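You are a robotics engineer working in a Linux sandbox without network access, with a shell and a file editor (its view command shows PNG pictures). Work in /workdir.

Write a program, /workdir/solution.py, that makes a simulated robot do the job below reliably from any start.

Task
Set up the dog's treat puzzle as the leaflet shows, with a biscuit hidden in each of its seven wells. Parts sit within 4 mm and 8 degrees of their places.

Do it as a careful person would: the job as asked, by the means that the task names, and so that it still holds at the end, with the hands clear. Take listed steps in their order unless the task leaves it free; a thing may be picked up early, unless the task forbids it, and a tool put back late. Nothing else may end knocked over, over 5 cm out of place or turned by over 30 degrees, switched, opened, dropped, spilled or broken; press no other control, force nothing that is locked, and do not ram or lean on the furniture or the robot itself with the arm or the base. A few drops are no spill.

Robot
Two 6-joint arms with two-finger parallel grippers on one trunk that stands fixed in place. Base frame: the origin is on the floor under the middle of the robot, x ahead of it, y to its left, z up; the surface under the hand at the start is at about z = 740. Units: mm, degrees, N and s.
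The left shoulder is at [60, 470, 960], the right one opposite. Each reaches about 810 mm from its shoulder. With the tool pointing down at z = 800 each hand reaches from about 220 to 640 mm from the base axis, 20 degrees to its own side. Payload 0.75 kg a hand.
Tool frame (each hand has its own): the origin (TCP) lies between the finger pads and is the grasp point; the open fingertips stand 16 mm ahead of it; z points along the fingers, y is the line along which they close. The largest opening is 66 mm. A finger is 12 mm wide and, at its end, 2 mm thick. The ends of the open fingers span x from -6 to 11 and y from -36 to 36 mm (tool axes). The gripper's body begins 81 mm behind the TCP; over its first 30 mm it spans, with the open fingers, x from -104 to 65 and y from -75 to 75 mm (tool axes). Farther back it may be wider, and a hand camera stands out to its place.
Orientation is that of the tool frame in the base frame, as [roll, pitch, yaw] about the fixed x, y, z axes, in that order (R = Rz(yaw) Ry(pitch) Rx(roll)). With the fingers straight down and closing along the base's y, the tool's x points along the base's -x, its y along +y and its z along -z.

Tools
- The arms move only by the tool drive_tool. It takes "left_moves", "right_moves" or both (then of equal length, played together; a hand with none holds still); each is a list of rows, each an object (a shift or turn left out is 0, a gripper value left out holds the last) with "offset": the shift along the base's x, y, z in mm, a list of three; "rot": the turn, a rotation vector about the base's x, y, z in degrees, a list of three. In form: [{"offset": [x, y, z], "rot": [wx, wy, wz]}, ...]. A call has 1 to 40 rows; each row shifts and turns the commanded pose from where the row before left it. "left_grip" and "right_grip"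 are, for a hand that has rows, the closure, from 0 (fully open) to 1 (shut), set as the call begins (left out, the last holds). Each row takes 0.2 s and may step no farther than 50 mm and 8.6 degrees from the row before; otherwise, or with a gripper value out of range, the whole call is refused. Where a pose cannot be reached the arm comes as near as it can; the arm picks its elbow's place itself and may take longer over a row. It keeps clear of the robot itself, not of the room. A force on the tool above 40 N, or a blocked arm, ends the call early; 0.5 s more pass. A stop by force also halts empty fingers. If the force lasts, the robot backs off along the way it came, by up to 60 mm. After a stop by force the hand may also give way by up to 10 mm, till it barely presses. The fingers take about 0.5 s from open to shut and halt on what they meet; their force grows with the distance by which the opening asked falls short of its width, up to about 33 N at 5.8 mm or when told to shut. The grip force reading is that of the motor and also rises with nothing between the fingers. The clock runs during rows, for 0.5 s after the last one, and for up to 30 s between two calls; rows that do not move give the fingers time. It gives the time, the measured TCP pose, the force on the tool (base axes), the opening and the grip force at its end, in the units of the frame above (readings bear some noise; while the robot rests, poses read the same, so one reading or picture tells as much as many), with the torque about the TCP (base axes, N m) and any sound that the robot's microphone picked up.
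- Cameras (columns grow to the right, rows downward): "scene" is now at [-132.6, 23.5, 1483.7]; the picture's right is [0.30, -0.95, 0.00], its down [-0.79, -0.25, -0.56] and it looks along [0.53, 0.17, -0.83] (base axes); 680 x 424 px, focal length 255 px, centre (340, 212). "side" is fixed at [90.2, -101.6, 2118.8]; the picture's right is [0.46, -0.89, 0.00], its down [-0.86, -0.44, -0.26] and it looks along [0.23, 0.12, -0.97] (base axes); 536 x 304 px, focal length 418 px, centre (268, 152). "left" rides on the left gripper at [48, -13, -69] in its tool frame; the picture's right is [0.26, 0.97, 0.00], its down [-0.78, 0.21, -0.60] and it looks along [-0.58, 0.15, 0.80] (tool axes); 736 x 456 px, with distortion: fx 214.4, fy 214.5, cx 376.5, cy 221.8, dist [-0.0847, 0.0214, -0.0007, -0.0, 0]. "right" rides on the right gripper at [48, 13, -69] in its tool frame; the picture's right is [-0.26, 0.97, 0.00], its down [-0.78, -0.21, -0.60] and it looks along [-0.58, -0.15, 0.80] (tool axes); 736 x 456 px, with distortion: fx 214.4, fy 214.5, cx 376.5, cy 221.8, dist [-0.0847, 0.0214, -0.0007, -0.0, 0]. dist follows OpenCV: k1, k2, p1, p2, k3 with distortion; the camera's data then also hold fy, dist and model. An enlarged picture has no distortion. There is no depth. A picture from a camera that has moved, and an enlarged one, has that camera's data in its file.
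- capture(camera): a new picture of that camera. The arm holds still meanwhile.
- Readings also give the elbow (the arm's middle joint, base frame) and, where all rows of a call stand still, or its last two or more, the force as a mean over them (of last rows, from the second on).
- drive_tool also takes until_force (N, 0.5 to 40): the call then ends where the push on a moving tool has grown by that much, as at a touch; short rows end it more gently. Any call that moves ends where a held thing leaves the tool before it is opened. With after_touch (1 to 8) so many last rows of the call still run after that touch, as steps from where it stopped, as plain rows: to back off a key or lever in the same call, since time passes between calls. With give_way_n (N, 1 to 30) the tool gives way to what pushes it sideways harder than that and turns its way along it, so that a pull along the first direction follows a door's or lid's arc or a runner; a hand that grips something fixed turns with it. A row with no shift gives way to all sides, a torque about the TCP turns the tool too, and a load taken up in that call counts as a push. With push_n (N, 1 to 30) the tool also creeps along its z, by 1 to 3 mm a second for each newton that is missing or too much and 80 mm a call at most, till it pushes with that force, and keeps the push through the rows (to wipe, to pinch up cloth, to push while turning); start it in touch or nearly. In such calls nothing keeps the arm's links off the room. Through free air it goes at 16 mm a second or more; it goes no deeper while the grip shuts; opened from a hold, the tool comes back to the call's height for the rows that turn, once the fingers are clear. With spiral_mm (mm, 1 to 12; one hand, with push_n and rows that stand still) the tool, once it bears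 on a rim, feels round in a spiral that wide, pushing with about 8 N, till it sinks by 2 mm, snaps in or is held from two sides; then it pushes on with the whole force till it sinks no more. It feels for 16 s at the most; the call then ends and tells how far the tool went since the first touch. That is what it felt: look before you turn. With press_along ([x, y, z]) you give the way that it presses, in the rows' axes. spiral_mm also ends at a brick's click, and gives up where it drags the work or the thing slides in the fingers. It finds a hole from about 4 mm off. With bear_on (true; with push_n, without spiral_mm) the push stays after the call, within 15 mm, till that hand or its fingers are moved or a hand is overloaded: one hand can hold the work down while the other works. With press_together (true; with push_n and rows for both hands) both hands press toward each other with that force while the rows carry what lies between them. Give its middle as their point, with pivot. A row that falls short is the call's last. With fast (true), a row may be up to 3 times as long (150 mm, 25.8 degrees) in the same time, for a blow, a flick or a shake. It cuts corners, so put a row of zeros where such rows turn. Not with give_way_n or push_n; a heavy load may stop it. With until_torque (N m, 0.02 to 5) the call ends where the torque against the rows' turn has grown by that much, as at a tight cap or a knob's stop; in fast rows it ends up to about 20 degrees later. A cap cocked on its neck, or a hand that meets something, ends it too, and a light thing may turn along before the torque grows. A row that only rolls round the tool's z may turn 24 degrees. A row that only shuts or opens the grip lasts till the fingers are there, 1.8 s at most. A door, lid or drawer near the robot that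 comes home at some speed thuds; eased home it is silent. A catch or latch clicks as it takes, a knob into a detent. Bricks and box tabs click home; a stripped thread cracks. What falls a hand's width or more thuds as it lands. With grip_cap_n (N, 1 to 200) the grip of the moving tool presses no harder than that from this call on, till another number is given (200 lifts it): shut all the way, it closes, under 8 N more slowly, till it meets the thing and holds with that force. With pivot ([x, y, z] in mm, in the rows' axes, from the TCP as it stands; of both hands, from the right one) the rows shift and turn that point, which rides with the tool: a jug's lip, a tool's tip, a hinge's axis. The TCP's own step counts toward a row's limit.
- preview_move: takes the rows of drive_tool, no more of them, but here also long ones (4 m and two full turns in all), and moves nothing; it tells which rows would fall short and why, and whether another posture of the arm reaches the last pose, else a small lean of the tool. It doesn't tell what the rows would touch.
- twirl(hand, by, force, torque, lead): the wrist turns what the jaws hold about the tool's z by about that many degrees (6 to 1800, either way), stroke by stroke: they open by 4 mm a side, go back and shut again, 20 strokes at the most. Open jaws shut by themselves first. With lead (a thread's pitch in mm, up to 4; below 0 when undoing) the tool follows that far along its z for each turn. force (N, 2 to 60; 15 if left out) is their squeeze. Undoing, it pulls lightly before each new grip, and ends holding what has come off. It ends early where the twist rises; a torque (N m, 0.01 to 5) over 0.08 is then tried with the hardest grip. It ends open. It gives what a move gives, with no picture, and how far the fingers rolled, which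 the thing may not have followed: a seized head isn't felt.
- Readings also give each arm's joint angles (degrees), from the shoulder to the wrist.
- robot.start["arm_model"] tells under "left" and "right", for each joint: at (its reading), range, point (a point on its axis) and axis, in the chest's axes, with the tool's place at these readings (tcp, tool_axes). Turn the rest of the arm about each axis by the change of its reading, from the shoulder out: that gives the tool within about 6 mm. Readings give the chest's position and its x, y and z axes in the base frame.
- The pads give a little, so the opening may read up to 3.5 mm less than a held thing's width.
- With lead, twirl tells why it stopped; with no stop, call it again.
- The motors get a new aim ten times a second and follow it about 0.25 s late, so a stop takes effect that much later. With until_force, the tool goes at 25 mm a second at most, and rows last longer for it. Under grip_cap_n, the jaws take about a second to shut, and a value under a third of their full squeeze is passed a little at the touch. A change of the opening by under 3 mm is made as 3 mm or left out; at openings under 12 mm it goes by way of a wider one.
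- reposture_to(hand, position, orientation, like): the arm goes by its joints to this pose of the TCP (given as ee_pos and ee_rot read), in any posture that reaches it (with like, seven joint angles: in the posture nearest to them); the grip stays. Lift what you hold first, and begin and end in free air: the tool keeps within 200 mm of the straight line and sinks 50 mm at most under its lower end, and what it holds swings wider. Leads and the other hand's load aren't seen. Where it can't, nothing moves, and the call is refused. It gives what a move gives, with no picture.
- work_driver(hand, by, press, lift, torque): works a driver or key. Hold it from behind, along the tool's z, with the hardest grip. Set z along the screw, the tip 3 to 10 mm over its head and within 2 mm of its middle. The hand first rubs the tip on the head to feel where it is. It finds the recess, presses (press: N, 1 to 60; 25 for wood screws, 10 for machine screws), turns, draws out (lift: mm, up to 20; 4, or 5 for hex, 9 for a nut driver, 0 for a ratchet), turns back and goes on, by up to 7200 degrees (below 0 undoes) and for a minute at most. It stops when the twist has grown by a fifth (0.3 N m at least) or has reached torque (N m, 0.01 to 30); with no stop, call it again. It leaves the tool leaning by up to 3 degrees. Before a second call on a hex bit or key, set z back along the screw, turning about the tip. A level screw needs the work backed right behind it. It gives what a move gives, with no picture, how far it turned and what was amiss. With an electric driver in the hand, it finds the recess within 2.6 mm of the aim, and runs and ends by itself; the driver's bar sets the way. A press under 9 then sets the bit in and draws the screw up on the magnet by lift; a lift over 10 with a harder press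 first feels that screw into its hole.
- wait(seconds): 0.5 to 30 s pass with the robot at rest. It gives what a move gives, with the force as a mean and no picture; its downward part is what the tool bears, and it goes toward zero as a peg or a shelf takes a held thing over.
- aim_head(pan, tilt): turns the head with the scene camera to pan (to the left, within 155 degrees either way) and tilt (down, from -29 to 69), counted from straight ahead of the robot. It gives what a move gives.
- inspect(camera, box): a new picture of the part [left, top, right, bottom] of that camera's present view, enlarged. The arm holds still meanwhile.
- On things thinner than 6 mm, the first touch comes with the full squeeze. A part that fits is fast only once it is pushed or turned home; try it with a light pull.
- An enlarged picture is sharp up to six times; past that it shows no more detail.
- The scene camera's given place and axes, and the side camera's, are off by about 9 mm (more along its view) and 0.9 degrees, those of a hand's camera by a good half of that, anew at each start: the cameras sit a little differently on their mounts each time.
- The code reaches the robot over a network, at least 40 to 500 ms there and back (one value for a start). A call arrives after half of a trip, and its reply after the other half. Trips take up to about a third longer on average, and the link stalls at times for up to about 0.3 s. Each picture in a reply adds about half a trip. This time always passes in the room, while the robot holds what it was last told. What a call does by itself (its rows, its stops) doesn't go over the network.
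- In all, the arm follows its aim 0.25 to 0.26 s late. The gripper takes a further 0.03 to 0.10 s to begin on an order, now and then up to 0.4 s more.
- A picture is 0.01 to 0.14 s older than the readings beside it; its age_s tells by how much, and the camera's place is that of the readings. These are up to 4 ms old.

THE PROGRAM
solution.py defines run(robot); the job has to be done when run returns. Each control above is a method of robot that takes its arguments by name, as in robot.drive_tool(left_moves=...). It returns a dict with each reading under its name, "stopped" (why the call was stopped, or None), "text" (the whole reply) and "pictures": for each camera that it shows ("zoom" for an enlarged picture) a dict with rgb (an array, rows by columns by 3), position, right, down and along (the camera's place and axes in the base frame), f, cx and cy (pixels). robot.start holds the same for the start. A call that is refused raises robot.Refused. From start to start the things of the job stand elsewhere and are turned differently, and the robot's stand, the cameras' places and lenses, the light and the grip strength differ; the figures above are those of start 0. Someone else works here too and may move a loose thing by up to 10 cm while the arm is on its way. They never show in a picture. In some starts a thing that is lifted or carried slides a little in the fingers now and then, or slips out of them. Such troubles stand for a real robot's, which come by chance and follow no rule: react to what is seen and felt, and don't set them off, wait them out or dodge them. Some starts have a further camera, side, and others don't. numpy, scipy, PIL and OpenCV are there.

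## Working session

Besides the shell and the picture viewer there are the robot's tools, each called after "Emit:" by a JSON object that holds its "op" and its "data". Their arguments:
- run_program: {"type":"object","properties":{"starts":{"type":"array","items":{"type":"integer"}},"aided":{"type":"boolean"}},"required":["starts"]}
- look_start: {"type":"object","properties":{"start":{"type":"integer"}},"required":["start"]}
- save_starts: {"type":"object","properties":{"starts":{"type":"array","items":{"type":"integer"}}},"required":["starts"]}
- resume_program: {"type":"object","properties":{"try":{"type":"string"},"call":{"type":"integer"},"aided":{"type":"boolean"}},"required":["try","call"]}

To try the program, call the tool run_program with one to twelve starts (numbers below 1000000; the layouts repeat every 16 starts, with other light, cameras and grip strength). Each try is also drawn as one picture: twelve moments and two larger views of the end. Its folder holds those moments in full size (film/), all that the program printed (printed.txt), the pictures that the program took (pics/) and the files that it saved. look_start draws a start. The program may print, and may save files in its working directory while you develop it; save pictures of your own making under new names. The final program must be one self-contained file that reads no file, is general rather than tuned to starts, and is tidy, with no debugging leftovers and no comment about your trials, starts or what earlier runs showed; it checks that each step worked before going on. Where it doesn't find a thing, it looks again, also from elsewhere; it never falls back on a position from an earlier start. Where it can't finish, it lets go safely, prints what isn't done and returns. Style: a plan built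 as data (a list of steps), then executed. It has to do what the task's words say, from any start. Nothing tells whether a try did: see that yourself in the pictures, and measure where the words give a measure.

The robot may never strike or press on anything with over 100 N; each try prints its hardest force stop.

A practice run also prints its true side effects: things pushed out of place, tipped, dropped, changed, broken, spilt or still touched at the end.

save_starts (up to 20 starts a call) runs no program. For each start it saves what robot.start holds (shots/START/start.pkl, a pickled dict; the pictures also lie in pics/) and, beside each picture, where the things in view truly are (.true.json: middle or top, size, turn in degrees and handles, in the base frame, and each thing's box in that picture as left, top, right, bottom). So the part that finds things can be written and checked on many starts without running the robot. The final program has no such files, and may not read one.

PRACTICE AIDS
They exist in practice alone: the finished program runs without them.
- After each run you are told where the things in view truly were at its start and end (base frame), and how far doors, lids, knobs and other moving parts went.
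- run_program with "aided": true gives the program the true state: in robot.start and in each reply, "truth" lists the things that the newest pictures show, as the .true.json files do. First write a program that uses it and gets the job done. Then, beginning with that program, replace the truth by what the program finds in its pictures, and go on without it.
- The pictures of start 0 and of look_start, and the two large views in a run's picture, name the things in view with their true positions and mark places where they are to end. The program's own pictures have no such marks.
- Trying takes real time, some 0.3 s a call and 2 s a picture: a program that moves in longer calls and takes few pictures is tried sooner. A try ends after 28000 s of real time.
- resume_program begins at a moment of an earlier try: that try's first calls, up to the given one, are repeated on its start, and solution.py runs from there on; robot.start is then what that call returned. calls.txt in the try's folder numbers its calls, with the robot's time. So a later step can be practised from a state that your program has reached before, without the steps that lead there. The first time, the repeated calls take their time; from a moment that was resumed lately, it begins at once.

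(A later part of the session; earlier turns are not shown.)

```bash
cd /workdir && cat src/30*.py src/40*.py src/45*.py
```

```text
# ---------------------------------------------------------------- fitting shapes to pictures


def project(lens, points):
    """Pixels of points given in the camera's axes."""
    depth = np.maximum(points[..., 2], 1e-3)
    x, y = points[..., 0] / depth, points[..., 1] / depth
    if lens.get("dist") is not None:
        k1, k2, p1, p2, k3 = lens["dist"]
        r2 = np.minimum(x * x + y * y, 9.0)
        gain = 1 + r2 * (k1 + r2 * (k2 + r2 * k3))
        x, y = (x * gain + 2 * p1 * x * y + p2 * (r2 + 2 * x * x),
                y * gain + 2 * p2 * x * y + p1 * (r2 + 2 * y * y))
    pixels = np.stack([lens["f"] * x + lens["cx"], lens.get("fy", lens["f"]) * y + lens["cy"]], -1)
    return np.clip(pixels - 0.5, -1e4, 1e4)


def sample(image, pixels):
    pixels = pixels.astype(np.float32)
    return cv2.remap(image, pixels[..., 0], pixels[..., 1], cv2.INTER_LINEAR,
                     borderMode=cv2.BORDER_REPLICATE)


class View:
    """A picture with its lens, the pose given for its camera and what is known to block it."""

    def __init__(self, name, picture, cast=(0, 0)):
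        self.name, self.lens = name, picture
        self.rgb = picture["rgb"]
        self.size = np.array(self.rgb.shape[1::-1])
        axes = np.array([picture["right"], picture["down"], picture["along"]]).T
        self.given = pose(picture["position"], Rotation.from_matrix(axes).as_matrix())
        r, g, b = np.log(np.float32(self.rgb) + 12).transpose(2, 0, 1)
        self.grey = cv2.GaussianBlur(np.float32(self.rgb).mean(2), (0, 0), 0.8)
        self.light = (self.grey + 12) / (cv2.GaussianBlur(self.grey, (0, 0), 7) + 12)
        self.tint = cv2.GaussianBlur(np.dstack([r - g, g - b]), (0, 0), 0.9) - np.float32(cast)
        self.blocked = np.zeros(self.light.shape, bool)

    @cached_property
    def labels(self):
        return np.argmin([np.square(self.tint - np.float32(tint)).sum(2) for tint in TINTS.values()], 0)

    def coloured(self, names):
        return np.isin(self.labels, [list(TINTS).index(name) for name in names])

    def pixels(self, T, points):
        """Pixels of a thing's points; T is its pose in the camera's axes."""
        return project(self.lens, apply(T, points))

    def inside(self, pixels, margin=3):
        return ((pixels > margin) & (pixels < self.size - 1 - margin)).all(-1)

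    def silhouette(self, T, solids, grow=0):
        mask = np.zeros(self.light.shape, np.uint8)
        for solid in solids:
            points = apply(T, solid)
            points = points[points[:, 2] > 4]
            if len(points) < 3:
                continue
            corners = points[cv2.convexHull(np.float32(points[:, :2] / points[:, 2:]), returnPoints=False)[:, 0]]
            steps = np.linspace(0, 1, 6, endpoint=False)[:, None]
            rim = corners[:, None] + steps * (np.roll(corners, -1, 0) - corners)[:, None]
            polygon = np.round(project(self.lens, rim.reshape(-1, 3))).astype(np.int32)
            cv2.fillPoly(mask, [polygon], 1)
        return grown(mask, grow)


def grown(mask, pixels):
    """The mask grown by so many pixels, or shrunk if they are below 0."""
    size = 2 * abs(int(round(pixels))) + 1
    change = cv2.dilate if pixels > 0 else cv2.erode
    return change(mask.astype(np.uint8), cv2.getStructuringElement(cv2.MORPH_ELLIPSE, (size, size))) > 0


@dataclass
class Fit:
    pose: np.ndarray    # of the thing, in the camera's axes
    cov: np.ndarray
    match: float        # share of the edges in sight that were found
    count: int          # edge points in sight


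class Tracker:
    """Fits a shape's edges to a view. Each edge names a cue: a picture that is higher on its inner side."""

    BINS = 12

    def __init__(self, view, shape, cues, blocked=None):
        self.view, self.shape = view, shape
        self.cues = [np.float32(c) for c in cues]
        self.blocked = view.blocked if blocked is None else view.blocked | blocked

    def edges(self, T):
        """The edge points in sight, with their pixels and outward normals."""
        edges = self.shape.edges(inv(T)[:3, 3])
        pixels, normals = self.normals(T, edges)
        keep = self.view.inside(pixels) & (apply(T, edges[:, :3])[:, 2] > 10)
        keep[keep] = ~self.blocked[pixels[keep, 1].astype(int), pixels[keep, 0].astype(int)]
        return edges[keep], pixels[keep], normals[keep]

    def normals(self, T, edges):
        pixels = self.view.pixels(T, edges[:, :3])
        along = unit(self.view.pixels(T, edges[:, :3] + 0.2 * edges[:, 3:6]) - pixels)
        return pixels, np.c_[-along[:, 1], along[:, 0]]

    def steps(self, edges, pixels, normals, window):
        """For each edge point: how far along its normal the likeliest step lies, and how clear it is."""
        s = np.arange(-2.5 * window - 1, 2.5 * window + 1.01, 0.5)
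        drop = np.zeros((len(edges), len(s) - 2), np.float32)
        along = np.c_[normals[:, 1], -normals[:, 0]]
        for k, cue in enumerate(self.cues):
            mine = edges[:, 6] == k
            for side in (-1.5, 0, 1.5) if mine.any() else ():
                line = sample(cue, (pixels + side * along)[mine, None] + normals[mine, None] * s[:, None])
                drop[mine] += (line[:, :-2] - line[:, 2:]) / 3
        drop = np.where(edges[:, 6:] == CREASE, np.abs(drop), drop)
        s, mid = s[2:-2], drop[:, 1:-1]
        peak = (mid >= drop[:, :-2]) & (mid > drop[:, 2:]) & (mid > 0.012)
        merit = np.where(peak, np.sqrt(np.clip(mid, 0, 0.15)) * np.exp(-0.5 * (s / window) ** 2), 0)
        rows, j = np.arange(len(edges)), merit.argmax(1)
        a, b, c = drop[rows, j], drop[rows, j + 1], drop[rows, j + 2]
        offsets = s[j] + np.clip(0.25 * (a - c) / np.minimum(a - 2 * b + c, -1e-9), -0.5, 0.5)
        return offsets, np.where(merit.max(1) > 0, np.clip(b / 0.05, 0, 1), 0)

    def refine(self, T, guess, cov, windows=(3, 2, 1.5, 1, 1)):
        """Robust Gauss-Newton from T, with a prior of that covariance round the guess."""
        prior = np.linalg.inv(cov)
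        nudges = np.diag([1e-4] * 3 + [1e-2] * 3)
        for window in windows:
            edges, pixels, normals = self.edges(T)
            if len(edges) < 12:
                return Fit(T, cov, 0.0, 0)
            offsets, clear = self.steps(edges, pixels, normals, window)
            J = np.array([((self.view.pixels(T @ motion(d), edges[:, :3]) - pixels) * normals).sum(1) / d.sum()
                          for d in nudges]).T
            away, x = motion_of(inv(guess) @ T), np.zeros(6)
            for scale in (1.0, 0.6, 0.4, 0.4):
                w = clear / (1 + ((offsets - J @ x) / (scale * window)) ** 2) / (1.5 * window) ** 2
                information = (J.T * w) @ J + prior
                x = np.linalg.solve(information, (J.T * w) @ offsets - prior @ away)
            T = T @ motion(x)
        found = clear * np.exp(-0.5 * ((offsets - J @ x) / (0.9 * window)) ** 2)
        return Fit(T, np.linalg.inv(information), float(found.mean()), len(edges))

    def fields(self, box, shrink):
        """Thin edges of each cue within the box, sorted by direction."""
        fields = []
        for number, cue in enumerate(self.cues):
            cue = cv2.resize(cue[box], None, fx=1 / shrink, fy=1 / shrink, interpolation=cv2.INTER_AREA)
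            gx, gy = (-cv2.Sobel(cue, cv2.CV_32F, *order) / 8 for order in ((1, 0), (0, 1)))
            size = np.hypot(gx, gy) + 1e-9
            grid, step = np.dstack(np.mgrid[:cue.shape[0], :cue.shape[1]][::-1]), np.dstack([gx, gy]) / size[..., None]
            ridge = (size >= sample(size, grid + step)) & (size > sample(size, grid - step))
            strength = ridge * np.clip((size - 0.008) / 0.04, 0, 1)
            turn = np.arctan2(gy, gx) / (2 * np.pi) * self.BINS
            period = self.BINS / 2 if number == CREASE else self.BINS
            fields += [np.float32(strength * np.clip(1.5 - abs(wrap(turn - k, period)), 0, 1)) for k in range(self.BINS)]
        return fields

    def search(self, guess, cov, tries=1500, keep=4):
        """A coarse search over the prior, narrowing round the best poses; they are then refined."""
        rng = np.random.default_rng(0)
        edges, pixels, normals = self.edges(guess)
        if len(edges) < 12:
            return Fit(guess, cov, 0.0, 0)
        edges = edges[rng.permutation(len(edges))[:220]]
        pixels, normals = self.normals(guess, edges)
        root = np.linalg.cholesky(cov)

        def cast(z):
            x = z @ root.T
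            R = guess[:3, :3] @ Rotation.from_rotvec(x[:, :3]).as_matrix()
            return project(self.view.lens, edges[:, :3] @ R.transpose(0, 2, 1) + apply(guess, x[:, 3:])[:, None])

        z = rng.normal(size=(tries, 6))
        reach = np.median(np.linalg.norm(cast(z[:100]) - pixels, axis=2))
        low = np.clip(pixels.min(0) - 3 * reach - 8, 0, None).astype(int)
        high = np.minimum(pixels.max(0) + 3 * reach + 8, self.view.size).astype(int)
        shrink = 2 if reach > 8 else 1
        fields = self.fields(np.s_[low[1]:high[1], low[0]:high[0]], shrink)
        layer = (edges[:, 6] * self.BINS + np.round(
            np.arctan2(normals[:, 1], normals[:, 0]) / (2 * np.pi) * self.BINS) % self.BINS).astype(int)
        for level, width in enumerate((0.5, 0.35, 0.25, 0.17, 0.11, 0.07)):
            if level % 2 == 0:
                blur = max(0.6 * width * reach / shrink, 1.0)
                near = np.array([np.minimum(cv2.GaussianBlur(f, (0, 0), blur) * 2.5 * blur, 1) for f in fields])
                near[:, [0, -1]] = near[:, :, [0, -1]] = 0
            at = np.clip(((cast(z) + 0.5 - low) / shrink).astype(int), 0, np.array(near.shape[:0:-1]) - 1)
            merit = near[layer, at[..., 1], at[..., 0]].mean(1) - 0.003 * (z * z).sum(1)
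            ranked = z[np.argsort(-merit)]
            best = distinct(ranked[:400], 1.6 * width + 0.3, 30 - 4 * level)
            z = np.r_[best, best[rng.integers(len(best), size=tries)] + 0.8 * width * rng.normal(size=(tries, 6))]
        fits = [self.refine(guess @ motion(root @ b), guess, cov) for b in best[:keep]]
        return max(fits, key=lambda fit: fit.match)


def distinct(ranked, apart, count):
    """The first few rows that lie apart from all those before them."""
    kept = []
    while len(ranked) and len(kept) < count:
        kept.append(ranked[0])
        ranked = ranked[np.linalg.norm(ranked - ranked[0], axis=1) > apart]
    return np.array(kept)


# ---------------------------------------------------------------- the arms

SHOULDERS = {"left": np.array([60.0, 470, 960]), "right": np.array([60.0, -470, 960])}
UPPER_ARM, UPPER_ARM_BEND, FOREARM, HAND_LENGTH = 305.9, 11.31, 300.0, 199.8
FULL_GAP = 66.0


def tool_axes(azimuth, tilt):
    """Fingers down, their tips then swung out by the tilt towards the azimuth; camera underneath."""
    return rot_z(azimuth) @ rot_y(180 - tilt)


def forward(side, q):
    q = np.transpose(q)
    R = rot_z(q[0])
    p = SHOULDERS[side] + (R @ rot_y(q[1] + UPPER_ARM_BEND))[..., 2] * UPPER_ARM
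    R = R @ rot_y(q[1] + q[2])
    p = p + R[..., 2] * FOREARM
    R = R @ rot_z(q[3]) @ rot_y(q[4]) @ rot_z(q[5])
    return pose(p + R[..., 2] * HAND_LENGTH, R)


def wrist_of(T):
    return T[..., :3, 3] - T[..., :3, 2] * HAND_LENGTH


def joints(side, T):
    """Joint angles with the elbow up; beyond reach, those of the straight arm."""
    x, y, z = (wrist_of(T) - SHOULDERS[side]).T
    waist = np.arctan2(y, x) / DEG
    elbow = np.arccos(np.clip((x * x + y * y + z * z - UPPER_ARM ** 2 - FOREARM ** 2) / (2 * UPPER_ARM * FOREARM), -1, 1))
    shoulder = np.arctan2(np.hypot(x, y), z) - np.arctan2(FOREARM * np.sin(elbow), UPPER_ARM + FOREARM * np.cos(elbow))
    M = rot_y(-(shoulder + elbow) / DEG) @ rot_z(-waist) @ T[..., :3, :3]
    return np.stack([waist, shoulder / DEG - UPPER_ARM_BEND, elbow / DEG + UPPER_ARM_BEND,
                     np.arctan2(M[..., 1, 2], M[..., 0, 2]) / DEG, np.arccos(np.clip(M[..., 2, 2], -1, 1)) / DEG,
                     np.arctan2(M[..., 2, 1], -M[..., 2, 0]) / DEG], -1)


def difference(goal, now):
    """Shift (mm) and turn (degrees) from one pose to another, in base axes."""
    turn = Rotation.from_matrix(goal[..., :3, :3] @ np.swapaxes(now[..., :3, :3], -1, -2))
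    return np.concatenate([goal[..., :3, 3] - now[..., :3, 3], turn.as_rotvec(degrees=True)], -1)


def line(A, B):
    """Poses on the straight way from A to B."""
    d = np.linspace(0, 1, 12)[:, None] * difference(B, A)
    return pose(A[:3, 3] + d[:, :3], Rotation.from_rotvec(d[:, 3:], degrees=True).as_matrix() @ A[:3, :3])


def read_pose(reply, side):
    return pose(reply[side + "_ee_pos"], Rotation.from_euler("xyz", reply[side + "_ee_rot"], degrees=True).as_matrix())


class Rig:
    """A Kalman filter for the board's place and the errors of the joints' readings and the cameras' mounts."""

    BOARD = np.s_[0:3]
    MOUNT = {"scene": np.s_[3:9], "left": np.s_[9:15], "right": np.s_[15:21]}
    JOINTS = {"left": np.s_[21:27], "right": np.s_[27:33]}

    def __init__(self, start):
        self.x = np.zeros(33)
        hand_mount, hand_joints = [0.5, 0.5, 0.5, 3, 3, 9], [0.9, 0.9, 1.3, 2, 2, 2]
        self.P = np.diag(np.r_[500, 500, 90, 0.9, 0.9, 0.9, 7, 7, 18, hand_mount, hand_mount, hand_joints, hand_joints] ** 2)
        self.mounts = {side: inv(read_pose(start, side)) @ View(side, start["pictures"][side]).given for side in SHOULDERS}

    @property
    def board(self):
        x, y, yaw = self.x[self.BOARD]
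        return pose((x, y, TABLE), rot_z(yaw))

    def suppose_board(self, x, y, yaw):
        self.x[self.BOARD], self.P[self.BOARD, self.BOARD] = (x, y, yaw), np.diag([10.0, 10.0, 5.0]) ** 2

    def loosen_board(self, shift, turn):
        self.P[self.BOARD, self.BOARD] += np.diag([shift, shift, turn]) ** 2

    def error(self, name):
        return motion(self.x[self.MOUNT[name]] * np.repeat([DEG, 1], 3))

    def mount(self, side):
        return self.mounts[side] @ self.error(side)

    def tool(self, side, read):
        return forward(side, joints(side, read) + self.x[self.JOINTS[side]])

    def camera(self, view):
        if view.name not in SHOULDERS:
            return view.given @ self.error(view.name)
        return self.tool(view.name, view.given @ inv(self.mounts[view.name])) @ self.mount(view.name)

    def slope(self, seen):
        """What the function gives now, a pose, and how that moves with the state."""
        x, T = self.x, seen()
        columns = []
        for step in np.eye(len(x)) * 0.01:
            self.x = x + step
            columns.append(motion_of(inv(T) @ seen()) / 0.01)
        self.x = x
        return T, np.array(columns).T

    def expect(self, seen):
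        T, H = self.slope(seen)
        return T, H @ self.P @ H.T

    def learn(self, seen, measured, noise):
        x = self.x
        for _ in range(3):
            T, H = self.slope(seen)
            gain = self.P @ H.T @ np.linalg.inv(H @ self.P @ H.T + noise)
            self.x = x + gain @ (motion_of(inv(T) @ measured) + H @ (self.x - x))
        self.P = self.P - gain @ H @ self.P
        self.P = (self.P + self.P.T) / 2
```

```bash
cd /workdir && cat src/47*.py src/50*.py
```

```text
class Arm:
    """One arm. Its joints stay behind their aim by their sag and their friction, so the aim leads by as much."""

    SCATTER_ON = np.array([0.02, 0.05, 0.05, 0.12, 0.12, 0.12])     # degrees, of a joint that turns on
    SCATTER_BACK = np.array([0.04, 0.15, 0.10, 0.15, 0.15, 0.15])   # and of one that turns back

    def __init__(self, robot, rig, side):
        self.robot, self.rig, self.side = robot, rig, side
        self.note(robot.start)
        self.aim = self.q
        self.way = np.zeros(6)          # the way each joint last turned
        self.trim = np.zeros((2, 6))    # learnt extra lead, for either way

    def note(self, reply):
        self.read, self.gap = read_pose(reply, self.side), reply[self.side + "_finger_gap"]

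    @property
    def q(self):
        return joints(self.side, self.read)

    @property
    def tool(self):
        return self.rig.tool(self.side, self.read)

    def reading(self, T):
        """What the joints read when the tool truly is there."""
        return joints(self.side, T) - self.rig.x[Rig.JOINTS[self.side]]

    def lead(self, q, way):
        lever = norm((wrist_of(forward(self.side, q)) - SHOULDERS[self.side])[:2])
        sag = np.array([0, -1.8 * lever / 550, -0.2, 0, 0, 0])
        friction = np.array([0.17, 0.22 + lever / 500, 0.36, 0.13, 0.22, 0.15])
        return sag + friction * way + np.where(way > 0, *self.trim)

    def reposture(self, T):
        """Goes to a pose in free air in such a way that the aim is known afterwards."""
        angles = Rotation.from_matrix(T[:3, :3]).as_euler("xyz", degrees=True)
        like = np.insert(joints(self.side, T), 2, 0)
        self.note(self.robot.reposture_to(hand=self.side, position=T[:3, 3].tolist(), orientation=angles.tolist(), like=like.tolist()))
        self.aim, self.way = joints(self.side, T), np.zeros(6)

    def send(self, aims, gap=None, **options):
        """Takes the aim through these joint angles; raises Interrupted if a call ends early."""
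        dense = [self.aim]
        for aim in aims:
            d = difference(forward(self.side, aim), forward(self.side, dense[-1]))
            dense += list(np.linspace(dense[-1], aim, int(max(norm(d[:3]) / 45, norm(d[3:]) / 8)) + 2)[1:])
        poses = forward(self.side, np.array(dense))
        rows = [{"offset": d[:3].tolist(), "rot": d[3:].tolist()} for d in difference(poses[1:], poses[:-1])]
        if gap is not None:
            options[self.side + "_grip"] = float(np.clip(1 - gap / FULL_GAP, 0, 1))
        for first in range(0, len(rows), 40):
            reply = self.robot.drive_tool(**{self.side + "_moves": rows[first:first + 40]}, **options)
            self.note(reply)
            if reply["stopped"]:
                self.aim = self.q + self.lead(self.q, self.way)
                raise Interrupted(reply["stopped"])
        self.aim = dense[-1]

    def drive(self, stretches, step, free=True, **options):
        """Takes the joints' readings along each stretch in turn. A free arm learns from where it ends."""
        at, aims, turned_at_all = self.q, [self.aim], np.zeros(6, bool)
        for stretch in stretches:
            poses = forward(self.side, stretch)
            d = difference(poses[1:], poses[:-1])
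            effort = np.r_[0, np.cumsum(np.maximum(np.linalg.norm(d[:, :3], axis=1) / step, np.linalg.norm(d[:, 3:], axis=1) / 5))]
            eased = (1 - np.cos(np.linspace(0, np.pi, int(1.3 * effort[-1]) + 2)[1:])) / 2 * effort[-1]
            for k, q in enumerate(np.array([np.interp(eased, effort, angles) for angles in stretch.T]).T):
                turning = np.abs(q - at) > 0.02
                self.way = np.where(turning, np.sign(q - at), self.way)
                for goal in (at, q) if k == 0 else (q,):
                    aims.append(np.where(turning, goal + self.lead(goal, self.way), aims[-1]))
                at, turned_at_all = np.where(turning, q, at), turned_at_all | turning
        self.send(aims[1:] + 3 * aims[-1:], **options)
        if free:
            short = np.clip(at - self.q, -0.6, 0.6) * turned_at_all * [0.7, 0.7, 0.6, 0.4, 0.4, 0.4]
            self.trim += short * np.where([self.way > 0, self.way < 0], 1, 0.4)

    def follow(self, *stretches, step=30.0, **options):
        self.drive([self.reading(poses) for poses in stretches], step, **options)

    def move(self, goal, step=8.0, at=pose(Fingers.END), yaw_weight=0.2, **options):
        """A short straight move. Joints that would add more error at the given frame than they take away stay still."""
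        path = self.reading(line(self.tool, goal))
        change = path[-1] - path[0]
        J = difference(forward(self.side, path[-1] + 0.01 * np.eye(6)) @ at, forward(self.side, path[-1]) @ at).T / 0.01
        J *= np.array([1, 1, 0.4, 0.3, 0.3, yaw_weight])[:, None]
        options_ = []
        for used in np.array(list(itertools.product((0, 1), repeat=6))):
            A = J * used
            x = np.linalg.solve(A.T @ A + 0.01 * np.eye(6), A.T @ J @ change + 0.01 * used * change)
            scatter = used * np.where(x * self.way > 0, self.SCATTER_ON, self.SCATTER_BACK)
            options_.append((norm(J @ (x - change)) ** 2 + norm(J * scatter) ** 2, x, used))
        _, x, used = min(options_, key=lambda option: option[0])
        path = path[0] + used * (path - path[0] + np.linspace(0, x - change, len(path)))
        self.drive([path], step, **options)

    def settle(self, goal, within, tries=4, at=pose(Fingers.END), yaw_weight=0.2):
        """Moves, again if need be, till the given frame is within so many mm of where the goal has it."""
        for _ in range(tries):
            if norm(difference(goal @ at, self.tool @ at) * [1, 1, 0.4, 0.2, 0.2, yaw_weight]) < within:
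                break
            self.move(goal, at=at, yaw_weight=yaw_weight)

    def set_gap(self, gap, **options):
        self.send([self.aim] * 3, gap, **options)


class Interrupted(Exception):
    """A move ended early: something was in the way, or the load was lost."""


# ---------------------------------------------------------------- what lies where

AREA = np.array([[150.0, -820.0], [1000.0, 820.0]])
MAT_HEIGHT = 7.0
STOCK = {"biscuit": 7, "blue": 1, "red": 1, "yellow": 1, "bone": 1, "green": 2, "orange": 2}


def grid(low, high, cell):
    return np.mgrid[low[0]:high[0]:cell, low[1]:high[1]:cell].transpose(1, 2, 0)


def cells(points, cell):
    """Indices of the points in a map of the area."""
    index = np.clip(points[..., :2] - AREA[0] + cell / 2, 0, AREA[1] - AREA[0] - 1) // cell
    return index[..., 0].astype(int), index[..., 1].astype(int)


def footprint(points, cell):
    mask = np.zeros(((AREA[1] - AREA[0]) // cell).astype(int), np.uint8)
    return cv2.fillConvexPoly(mask, cv2.convexHull(np.int32(cells(points, cell)[::-1]).T.copy()), 1) > 0


def at_height(places, z):
    return np.concatenate([places, np.broadcast_to(z, places.shape[:-1])[..., None]], -1)


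def peaks(score, apart, least, count):
    """Indices of the highest local maxima."""
    found = np.argwhere((score >= cv2.dilate(score, np.ones((apart, apart)))) & (score > least))
    return distinct(found[np.argsort(-score[tuple(found.T)])], apart / 2, count).astype(int)


def mean_over(image, rows, columns=None):
    return cv2.blur(np.float32(image), (int(columns or rows) | 1, int(rows) | 1))


@dataclass(eq=False)
class Part:
    kind: str
    pose: np.ndarray
    score: float = 1.0      # how well it fitted when last seen

    @property
    def shape(self):
        return KINDS[self.kind].shape

    @property
    def centre(self):
        return apply(self.pose, UP * self.shape.middle)


class Sheltered:
    """A part's shape without the edges that the board hides."""

    def __init__(self, shape, on_board):
        self.shape, self.on_board = shape, on_board

    def edges(self, eye):
        rows = self.shape.edges(eye)
        if (np.abs(self.on_board[:2, 3]) > np.add(Board.HALF, 80)).any():
            return rows
        return rows[Board.shows(apply(self.on_board, rows[:, :3]) + UP * 0.7, apply(self.on_board, eye))]


class Scene:
    """The board, the parts, the mats and the leaflet, as the cameras have shown them."""

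    def __init__(self, rig):
        self.rig = rig
        self.loose = []
        self.placed = []        # pairs of a kind and its pose on the board
        self.casts = {}
        self.leaflet = np.zeros((0, 3))
        self.mats = np.zeros(grid(*AREA, 2).shape[:2], bool)
        self.front = AREA[0, 0]     # of the table

    @property
    def fitted(self):
        return [Part(kind, self.rig.board @ T) for kind, T in self.placed]

    @property
    def parts(self):
        return self.loose + self.fitted

    def view(self, name, picture, gap=None):
        view = View(name, picture, self.casts.get(name, (0, 0)))
        if gap is not None:
            view.blocked = view.silhouette(inv(self.rig.mount(name)), Fingers(gap).solids, picture["f"] / 80)
        return view

    def onto(self, view, points, *images):
        """Whether the points are in sight, and what the images show there."""
        pixels = view.pixels(inv(self.rig.camera(view)), points)
        in_sight = view.inside(pixels, 0) & (sample(np.float32(view.blocked), pixels) < 0.5)
        return [in_sight] + [sample(np.float32(image), pixels) for image in images]

    def hidden_by(self, view, parts, grow=2):
        to_camera, mask = inv(self.rig.camera(view)), np.zeros_like(view.blocked)
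        for part in parts:
            if view.inside(view.pixels(to_camera, part.centre), -150):
                mask |= view.silhouette(to_camera @ part.pose, part.shape.solids)
        return grown(mask, grow)

    def sight_fingers(self, view, gap):
        def seen():
            return inv(self.rig.mount(view.name))

        guess, cov = self.rig.expect(seen)
        fit = Tracker(view, Fingers(gap), Fingers.cues(view)).search(guess, 1.5 * cov + spread(0.1, 0.3))
        if fit.match > 0.7:
            self.rig.learn(seen, fit.pose, fit.cov + spread(0.2, 0.2))
        return fit.match > 0.7

    def sight_board(self, view):
        def seen():
            return inv(self.rig.camera(view)) @ self.rig.board

        guess, cov = self.rig.expect(seen)
        noise = spread(0.05, 0.5)
        if view.name in SHOULDERS:
            noise = spread(0.2, 0.7, inv(guess) @ inv(self.rig.mount(view.name)))
        tracker = Tracker(view, Board(), Board.cues(view), self.hidden_by(view, self.parts))
        fit = tracker.search(guess, 1.5 * cov + 3 * noise, 3000)
        if fit.match < 0.5 or fit.count < 120:
            return None
        self.rig.learn(seen, fit.pose, fit.cov + noise)
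        if view.name not in self.casts:
            deck = view.silhouette(fit.pose, [box(125, 83, 26, Board.DECK)]) & ~tracker.blocked
            self.casts[view.name] = np.median(view.tint[deck], 0)
        return self.rig.camera(view) @ fit.pose

    def spot_board(self, view):
        """Likely places of the board, as x, y and yaw: cool grey oblongs on the table."""
        found = []
        for yaw in range(-180, 0, 10):
            frame = pose((*AREA.mean(0), TABLE), rot_z(yaw))
            points = apply(frame, at_height(grid((-850, -850), (850, 850), 5), Board.DECK))
            in_sight, tint, grey = self.onto(view, points, view.tint, view.grey)
            in_sight &= ((points[..., :2] > AREA[0]) & (points[..., :2] < AREA[1])).all(2)
            tint = tint - np.median(tint[in_sight], 0) + TINTS["wood"]
            like = in_sight & (np.hypot(tint[..., 0], tint[..., 1]) < 0.16) & (grey > 0.4 * np.median(grey[in_sight]))
            score = 1.6 * mean_over(like, 50, 34) - mean_over(like, 66, 52)
            found += [(score[i, j], *points[i, j, :2], yaw) for i, j in peaks(score, 40, 0.5, 3)]
        return distinct(np.array(sorted(found, reverse=True)).reshape(-1, 4)[:, 1:], 150, 3)

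    def sight_table(self, view):
        """Notes the front edge of the table, the mats and the leaflet."""
        points = at_height(grid(*AREA, 2), TABLE + 3)
        in_sight, wood, mat, grey, light = self.onto(
            view, points, view.coloured(["wood", "biscuit"]), view.coloured(["mat"]), view.coloured(["grey"]), view.grey)
        usual = np.median(light[in_sight & (wood > 0.5)])
        bare = (in_sight & (wood > 0.5) & (light > 0.55 * usual))[:, np.abs(points[0, :, 1]) < 450]
        self.front = points[np.argmax(bare.mean(1) > 0.6), 0, 0]

        def patches(mask, least):
            contours = cv2.findContours(np.uint8(grown(grown(mask & in_sight, -2), 2)), cv2.RETR_EXTERNAL, cv2.CHAIN_APPROX_SIMPLE)[0]
            return [np.float32(c[:, 0, ::-1] * 2 + AREA[0]) for c in contours if cv2.contourArea(c) * 4 > least]

        self.mats = np.zeros_like(self.mats)
        for patch in patches((mat > 0.5) & (light > 0.4 * usual), 20000):
            self.mats |= footprint(cv2.boxPoints(cv2.minAreaRect(patch)), 2)
        behind = apply(inv(self.rig.board), points)[..., 1] > Board.HALF[1] + 50
        for patch in sorted(patches(behind & (grey > 0.5) & (light > usual), 20000), key=cv2.contourArea)[-1:]:
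            corners = cv2.approxPolyDP(cv2.convexHull(patch), 14, True)[:, 0]
            foot = at_height(np.array(max(zip(corners, np.roll(corners, -1, 0)), key=lambda ends: ends[0][1] - ends[1][1])), TABLE)
            along = unit(foot[1] - foot[0])
            foot, back = foot + np.outer((-15, 15), along), np.cross(UP, along)
            self.leaflet = np.vstack([foot, foot + 130 * back + 280 * UP, foot + 200 * back + 280 * UP, foot + 200 * back])

    def floor(self, places):
        """About the height at which a part would stand at these places."""
        local = apply(inv(self.rig.board), at_height(places, TABLE))
        mats = MAT_HEIGHT * mean_over(self.mats, 11)[cells(places, 2)]
        return TABLE + np.where((np.abs(local[..., :2]) < Board.HALF).all(-1), Board.DECK, mats)

    def tracker(self, view, kind, guess, others):
        eye = self.rig.camera(view)[:3, 3]
        distance = norm(Part(kind, guess).centre - eye)
        in_front = [other for other in others if norm(other.centre - eye) < distance - 5]
        shape = Sheltered(KINDS[kind].shape, inv(self.rig.board) @ guess)
        return Tracker(view, shape, KINDS[kind].cues(view), self.hidden_by(view, in_front))

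    def rate(self, tracker, kind, fit):
        """The part where the fit has it, scored by its edges, its colour and how it stands out all round."""
        view, colour = tracker.view, tracker.cues[COLOUR]
        part = Part(kind, self.rig.camera(view) @ fit.pose, 0.0)
        inside = view.silhouette(fit.pose, part.shape.clear, -1) & ~tracker.blocked
        edges, pixels, normals = tracker.edges(fit.pose)
        beside = (pixels + normals * (2 + 0.05 * np.sqrt(inside.sum())))[None, edges[:, 6] == COLOUR]
        if inside.any() and beside.size:
            fill = view.coloured(KINDS[kind].tints)[inside].mean()
            stands_out = np.clip((np.median(colour[inside]) - sample(colour, beside)) / 0.15, 0, 1).mean()
            part.score = fit.match * np.sqrt(stands_out) * min(fill / 0.6, 1) * min(fit.count / 30, 1)
        return part

    def track(self, view, kind, guess, cov, others=()):
        """The part as it is seen near a guessed pose."""
        tracker = self.tracker(view, kind, guess, others)
        return self.rate(tracker, kind, tracker.search(inv(self.rig.camera(view)) @ guess, cov, 800))

    def examine(self, view, kind, place, others=()):
        """The part standing about there, turned any way, flat or on an edge."""
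        shape, to_camera = KINDS[kind].shape, inv(self.rig.camera(view))
        tracker = self.tracker(view, kind, pose(place), others)
        tip = min(200 / shape.radius, 15)
        turn, doubt = 12 if shape.period else 0.01, 2.5 if view.name in SHOULDERS else 1.0
        fits = [tracker.search(to_camera @ pose(place, rot_z(yaw)), spread((tip, tip, turn), (5, 5, 2)), 800, 3)
                for yaw in ((0, 30, 60) if shape.period else (0,))]
        best = inv(to_camera) @ max(fits, key=lambda fit: fit.match).pose
        found = []
        for quarter in (0, 90) if shape.period else (0,):
            start = to_camera @ best @ pose(rotation=rot_z(quarter))
            flat = to_camera @ pose((*best[:2, 3], place[2]), rot_z(yaw_of(best) + quarter))
            for lean, rise, bonus in ((tip, 3.0, 0.0), (0.3, doubt, 0.04)):
                fit = tracker.refine(start, flat, spread((lean, lean, turn), (8, 8, rise)), (3, 2, 1.5, 1, 0.8, 0.8))
                found.append((fit.match + bonus, fit))
        return self.rate(tracker, kind, max(found, key=lambda pair: pair[0])[1])

    def find(self, view, low=AREA[0], high=AREA[1]):
        """The loose parts that the view shows within these bounds."""
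        places = at_height(grid(low, high, 10), TABLE)
        places = places[self.onto(view, places)[0]][:, :2]
        if not len(places):
            return []
        places = grid(places.min(0) - 50, places.max(0) + 50, 2)
        floor, found = self.floor(places), []
        placed = self.fitted
        to_camera = inv(self.rig.camera(view))
        taken = self.hidden_by(view, placed) | view.silhouette(to_camera, [self.leaflet])
        board = view.silhouette(to_camera @ self.rig.board, [box(*Board.HALF, 0, Board.LIP)], 2)
        for name, kind in KINDS.items():
            size = kind.shape.half_width
            in_sight, fill, colour = self.onto(view, at_height(places, floor + kind.shape.middle),
                                               view.coloured(kind.tints) & ~taken, kind.cues(view)[COLOUR])
            inner, outer = (mean_over(colour * in_sight, k * size) / (mean_over(in_sight, k * size) + 1e-3) for k in (0.7, 2))
            score = mean_over(fill * in_sight, 0.7 * size) * np.tanh((inner - outer) / 0.3)
            score *= ((places > low) & (places < high)).all(2)
            for i, j in peaks(np.float32(score), int(1.6 * size), 0.15, STOCK[name] + 4):
                found.append(self.examine(view, name, np.r_[places[i, j], floor[i, j]], placed))
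                if kind.pale and self.onto(view, found[-1].centre[None, None], board)[1] > 0.5:
                    found[-1].score *= 0.6
        return [part for part in found if part.score > 0.45]

    def add(self, found):
        """Takes in sightings, the best first, unless their place is taken or all of their kind are known."""
        for part in sorted(found, key=lambda part: -part.score):
            known = self.parts
            if sum(other.kind == part.kind for other in known) < STOCK[part.kind] and not any(
                    norm((other.centre - part.centre)[:2]) < 0.7 * (other.shape.half_width + part.shape.half_width)
                    for other in self.loose):
                self.loose.append(part)

    def update(self, found, wanted):
        """Takes in sightings from nearby. Tells whether the wanted part was among them."""
        stale = list(self.loose)
        for reach in (25, 130):
            for part in sorted(found, key=lambda part: -part.score):
                like = [old for old in stale if old.kind == part.kind and norm(old.centre - part.centre) < reach]
                if like and (reach == 25 or wanted in like):
                    old = min(like, key=lambda old: norm(old.centre - part.centre)) if reach == 25 else wanted
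                    if old is wanted or part.score > 0.6:
                        old.pose, old.score = part.pose, part.score
                    stale.remove(old)
                    found = [other for other in found if norm(other.centre - part.centre) > 15]
        self.add([part for part in found if part.score > 0.6])
        return wanted not in stale
```

```bash
cd /workdir && cat src/60*.py
```

```text
# ---------------------------------------------------------------- choosing grips and ways

AZIMUTHS = np.arange(0, 360, 10)
JOINT_LOW, JOINT_HIGH = np.array([-150, -60, 32, -100, 15, -130]), np.array([150, 66, 150, 100, 115, 130])


@dataclass(frozen=True)
class Grip:
    """One way to hold a shape, from any azimuth in its axes or only from those listed."""

    tilt: float
    height: float       # of the fingers' ends
    width: float
    force: float
    azimuths: tuple = ()
    beyond: float = 0.0     # how far the ends reach past the shape's axis
    penalty: float = 0.0

    @property
    def wide(self):
        return min(self.width + 17, FULL_GAP)

    @property
    def loose(self):
        return self.width + 7

    def tool(self, azimuth):
        ends = rot_z(azimuth) @ [self.beyond, 0, self.height + 0.06 * abs(self.tilt)]
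        return pose(ends, tool_axes(azimuth, self.tilt)) @ pose(-Fingers.END)

    @property
    def costs(self):
        allowed = np.isin(AZIMUTHS, self.azimuths or AZIMUTHS)
        return np.where(allowed, self.penalty + (self.tilt / 25) ** 2, np.inf)


TILTS = (-20, -10, 0, 5, 10, 15, 20, 25, 30, 35, 40, 45)
GRIPS = {BISCUIT: [Grip(tilt, 7.0, 26, 6) for tilt in TILTS],
         CUP: [Grip(tilt, 26.0, 40, 8) for tilt in TILTS],
         COVER: [Grip(tilt, 13.0, 20, 20) for tilt in TILTS],
         BONE: [Grip(tilt, 18.0, 12, 20, (90, 270), 0.16 * tilt) for tilt in TILTS if tilt <= 25]
         + [Grip(tilt, 17.0, 48, 20, (0, 180), 0.0, 2.0) for tilt in TILTS]}


@lru_cache
def hand_points(gap):
    """Points all over the fingers, the camera and the front of the gripper's body, in the tool's axes."""
    points = []
    for solid in Fingers(gap).solids:
        ends = solid[np.array(list(itertools.combinations(range(len(solid)), 2)))]
        inner = np.vstack([solid, *np.linspace(ends[:, 0], ends[:, 1], 9)])
        points.append(distinct(inner, 5 if solid[:, 2].max() > 0 else 14, 60))
    body = np.mgrid[-108:70:9j, -80:80:8j, -77:-78:1j].reshape(3, -1).T
    side = np.mgrid[70:71:1j, -80:80:8j, -100:-160:3j].reshape(3, -1).T
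    camera = np.mgrid[40:66:2j, -30:30:4j, -60:-61:1j].reshape(3, -1).T
    return np.vstack([*points, body, side, camera])


def strain(side, tools):
    """How awkward these poses are for the arm; infinite beyond its reach."""
    q = joints(side, tools)
    cost = 0.5 * (q[..., 5] / 80) ** 2 + 0.5 * (q[..., 3] / 50) ** 2
    cost += 1.5 * (np.clip(56 - q[..., 2], 0, None) / 16) ** 3 + (np.clip(35 - q[..., 4], 0, None) / 15) ** 2
    return np.where(((q > JOINT_LOW) & (q < JOINT_HIGH)).all(-1), cost, np.inf)


@dataclass
class Leg:
    """A part's way in one hand."""

    cost: float
    side: str
    grip: Grip
    azimuth: float      # of the grip, in the part's axes
    target: np.ndarray
    final: bool


class Planner:
    """A map of how high everything but one part stands, and the choices that follow from it."""

    MARGINS = ((1, 0, 8.0), (4, 2, 0.4), (10, 5, 0.12))     # sideways, upward, cost of each mm within them

    def __init__(self, scene, without=None):
        self.scene, self.places = scene, grid(*AREA, 2)
        local = apply(inv(scene.rig.board), at_height(self.places, TABLE))
        z = TABLE + np.maximum(MAT_HEIGHT * scene.mats, Board.height(local[..., 0], local[..., 1]))
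        self.bare = (np.abs(local[..., :2]) > Board.HALF).any(2) & (self.places[..., 0] > scene.front)
        for part in scene.loose + scene.fitted:
            for points in (apply(part.pose, solid) for solid in part.shape.solids if part is not without):
                under = footprint(points, 2)
                z[under], self.bare[under] = np.maximum(z[under], points[:, 2].max()), False
        if len(scene.leaflet):
            foot, slope, under = scene.leaflet[0], scene.leaflet[2] - scene.leaflet[0], footprint(scene.leaflet, 2)
            z[under] = TABLE + slope[2] * np.clip((self.places[under] - foot[:2]) @ slope[:2] / norm(slope[:2]) ** 2, 0, 1)
            self.bare[under] = False
        self.maps = [cv2.dilate(np.float32(z), cv2.getStructuringElement(cv2.MORPH_ELLIPSE, (aside | 1,) * 2)) + up
                     for aside, up, _ in self.MARGINS]

    def depths(self, tools, points):
        """For each margin and each pose: how far the points sink into things."""
        points = apply(tools, points)
        at = cells(points, 2)
        return np.array([(heights[at] - points[..., 2]).max(1) for heights in self.maps])

    def costs(self, side, tools, gap):
        cost = strain(side, tools)
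        near = np.isfinite(cost)
        if near.any():
            cost[near] += np.array(self.MARGINS)[:, 2] @ np.clip(self.depths(tools[near], hand_points(gap)), 0, 15)
        return cost

    def table(self, side, shape, T, taking):
        """The cost of each grip and azimuth for taking or leaving a part at this pose."""
        return np.array([self.costs(side, T @ grip.tool(AZIMUTHS), grip.wide if taking else grip.loose) for grip in GRIPS[shape]])

    def spots(self, shape):
        """Flat free places within both arms' reach, with the cost of being cramped there."""
        edge = grown(self.scene.mats, 3) & ~grown(self.scene.mats, -3)
        room = 2 * cv2.distanceTransform(np.uint8(self.bare & ~edge), cv2.DIST_L2, 5) - shape.radius
        far = np.max([np.linalg.norm(self.places - shoulder[:2], axis=2) for shoulder in SHOULDERS.values()], 0)
        cost = (np.clip(22 - room, 0, None) / 10) ** 2
        usable = (room > 2) & (far < 700)
        ranked = self.places[usable][np.argsort((cost + np.clip(far - 570, 0, None) / 40)[usable])]
        return [(cost[cells(place, 2)], pose(at_height(place, self.scene.floor(place)))) for place in distinct(ranked, 24, 14)]

    def route(self, part, target, relay=True):
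        """The first leg of the part's best way to the target: straight there, or to where it can be taken anew."""
        shape, count = part.shape, len(AZIMUTHS)
        own = np.array([grip.costs for grip in GRIPS[shape]])
        alike = np.arange(0, count, shape.period * count // 360 or 1)

        def turns(table, steps):
            return np.array([np.roll(table, -k, 1) for k in steps])

        def leg(side, costs, steps, place, final):
            k, row, column = np.unravel_index(costs.argmin(), costs.shape)
            return Leg(costs.min(), side, GRIPS[shape][row], AZIMUTHS[column], spun(place, AZIMUTHS[steps[k]]), final)

        take = {side: own + self.table(side, shape, part.pose, True) for side in SHOULDERS}
        leave = {side: turns(self.table(side, shape, target, False), alike) for side in SHOULDERS}
        legs = [leg(side, take[side] + leave[side], alike, target, True) for side in SHOULDERS]
        every = np.arange(count)
        for cramped, spot in self.spots(shape) if relay else ():
            there = {side: turns(self.table(side, shape, spot, True), every) for side in SHOULDERS}
            onward = np.min([(there[side] + own + leave[side].min(0)).min((1, 2)) for side in SHOULDERS], 0)
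            legs += [leg(side, take[side] + there[side] + (onward + cramped + 2)[:, None, None], every, spot, False)
                     for side in SHOULDERS]
        return min(legs, key=lambda leg: leg.cost)

    def way(self, side, start, goal, points):
        """Up, across and down: stretches of poses that keep the points clear of everything."""
        ends = joints(side, np.array([start, goal]))
        share = np.linspace(0, 1, int(np.abs(ends[1] - ends[0]).max()) + 3)
        level = forward(side, ends[0] + share[:, None] * (ends[1] - ends[0]))
        level[:, 2, 3] = start[2, 3] + share * (goal[2, 3] - start[2, 3])
        inward = unit((SHOULDERS[side] - level[:, :3, 3]) * (1, 1, 0)) * np.sin(np.pi * share)[:, None]
        ways = []
        for bend in (0, 60, 120):
            across = pose(bend * inward) @ level
            height = (across[:, 2, 3] + self.depths(across, points)[-1]).max() + 10
            across[:, 2, 3] = np.maximum(across[:, 2, 3], height)
            ways.append((height + 0.5 * bend, across))
        across = min(ways, key=lambda way: way[0])[1]
        return line(start, across[0]), across, line(across[-1], goal)
```

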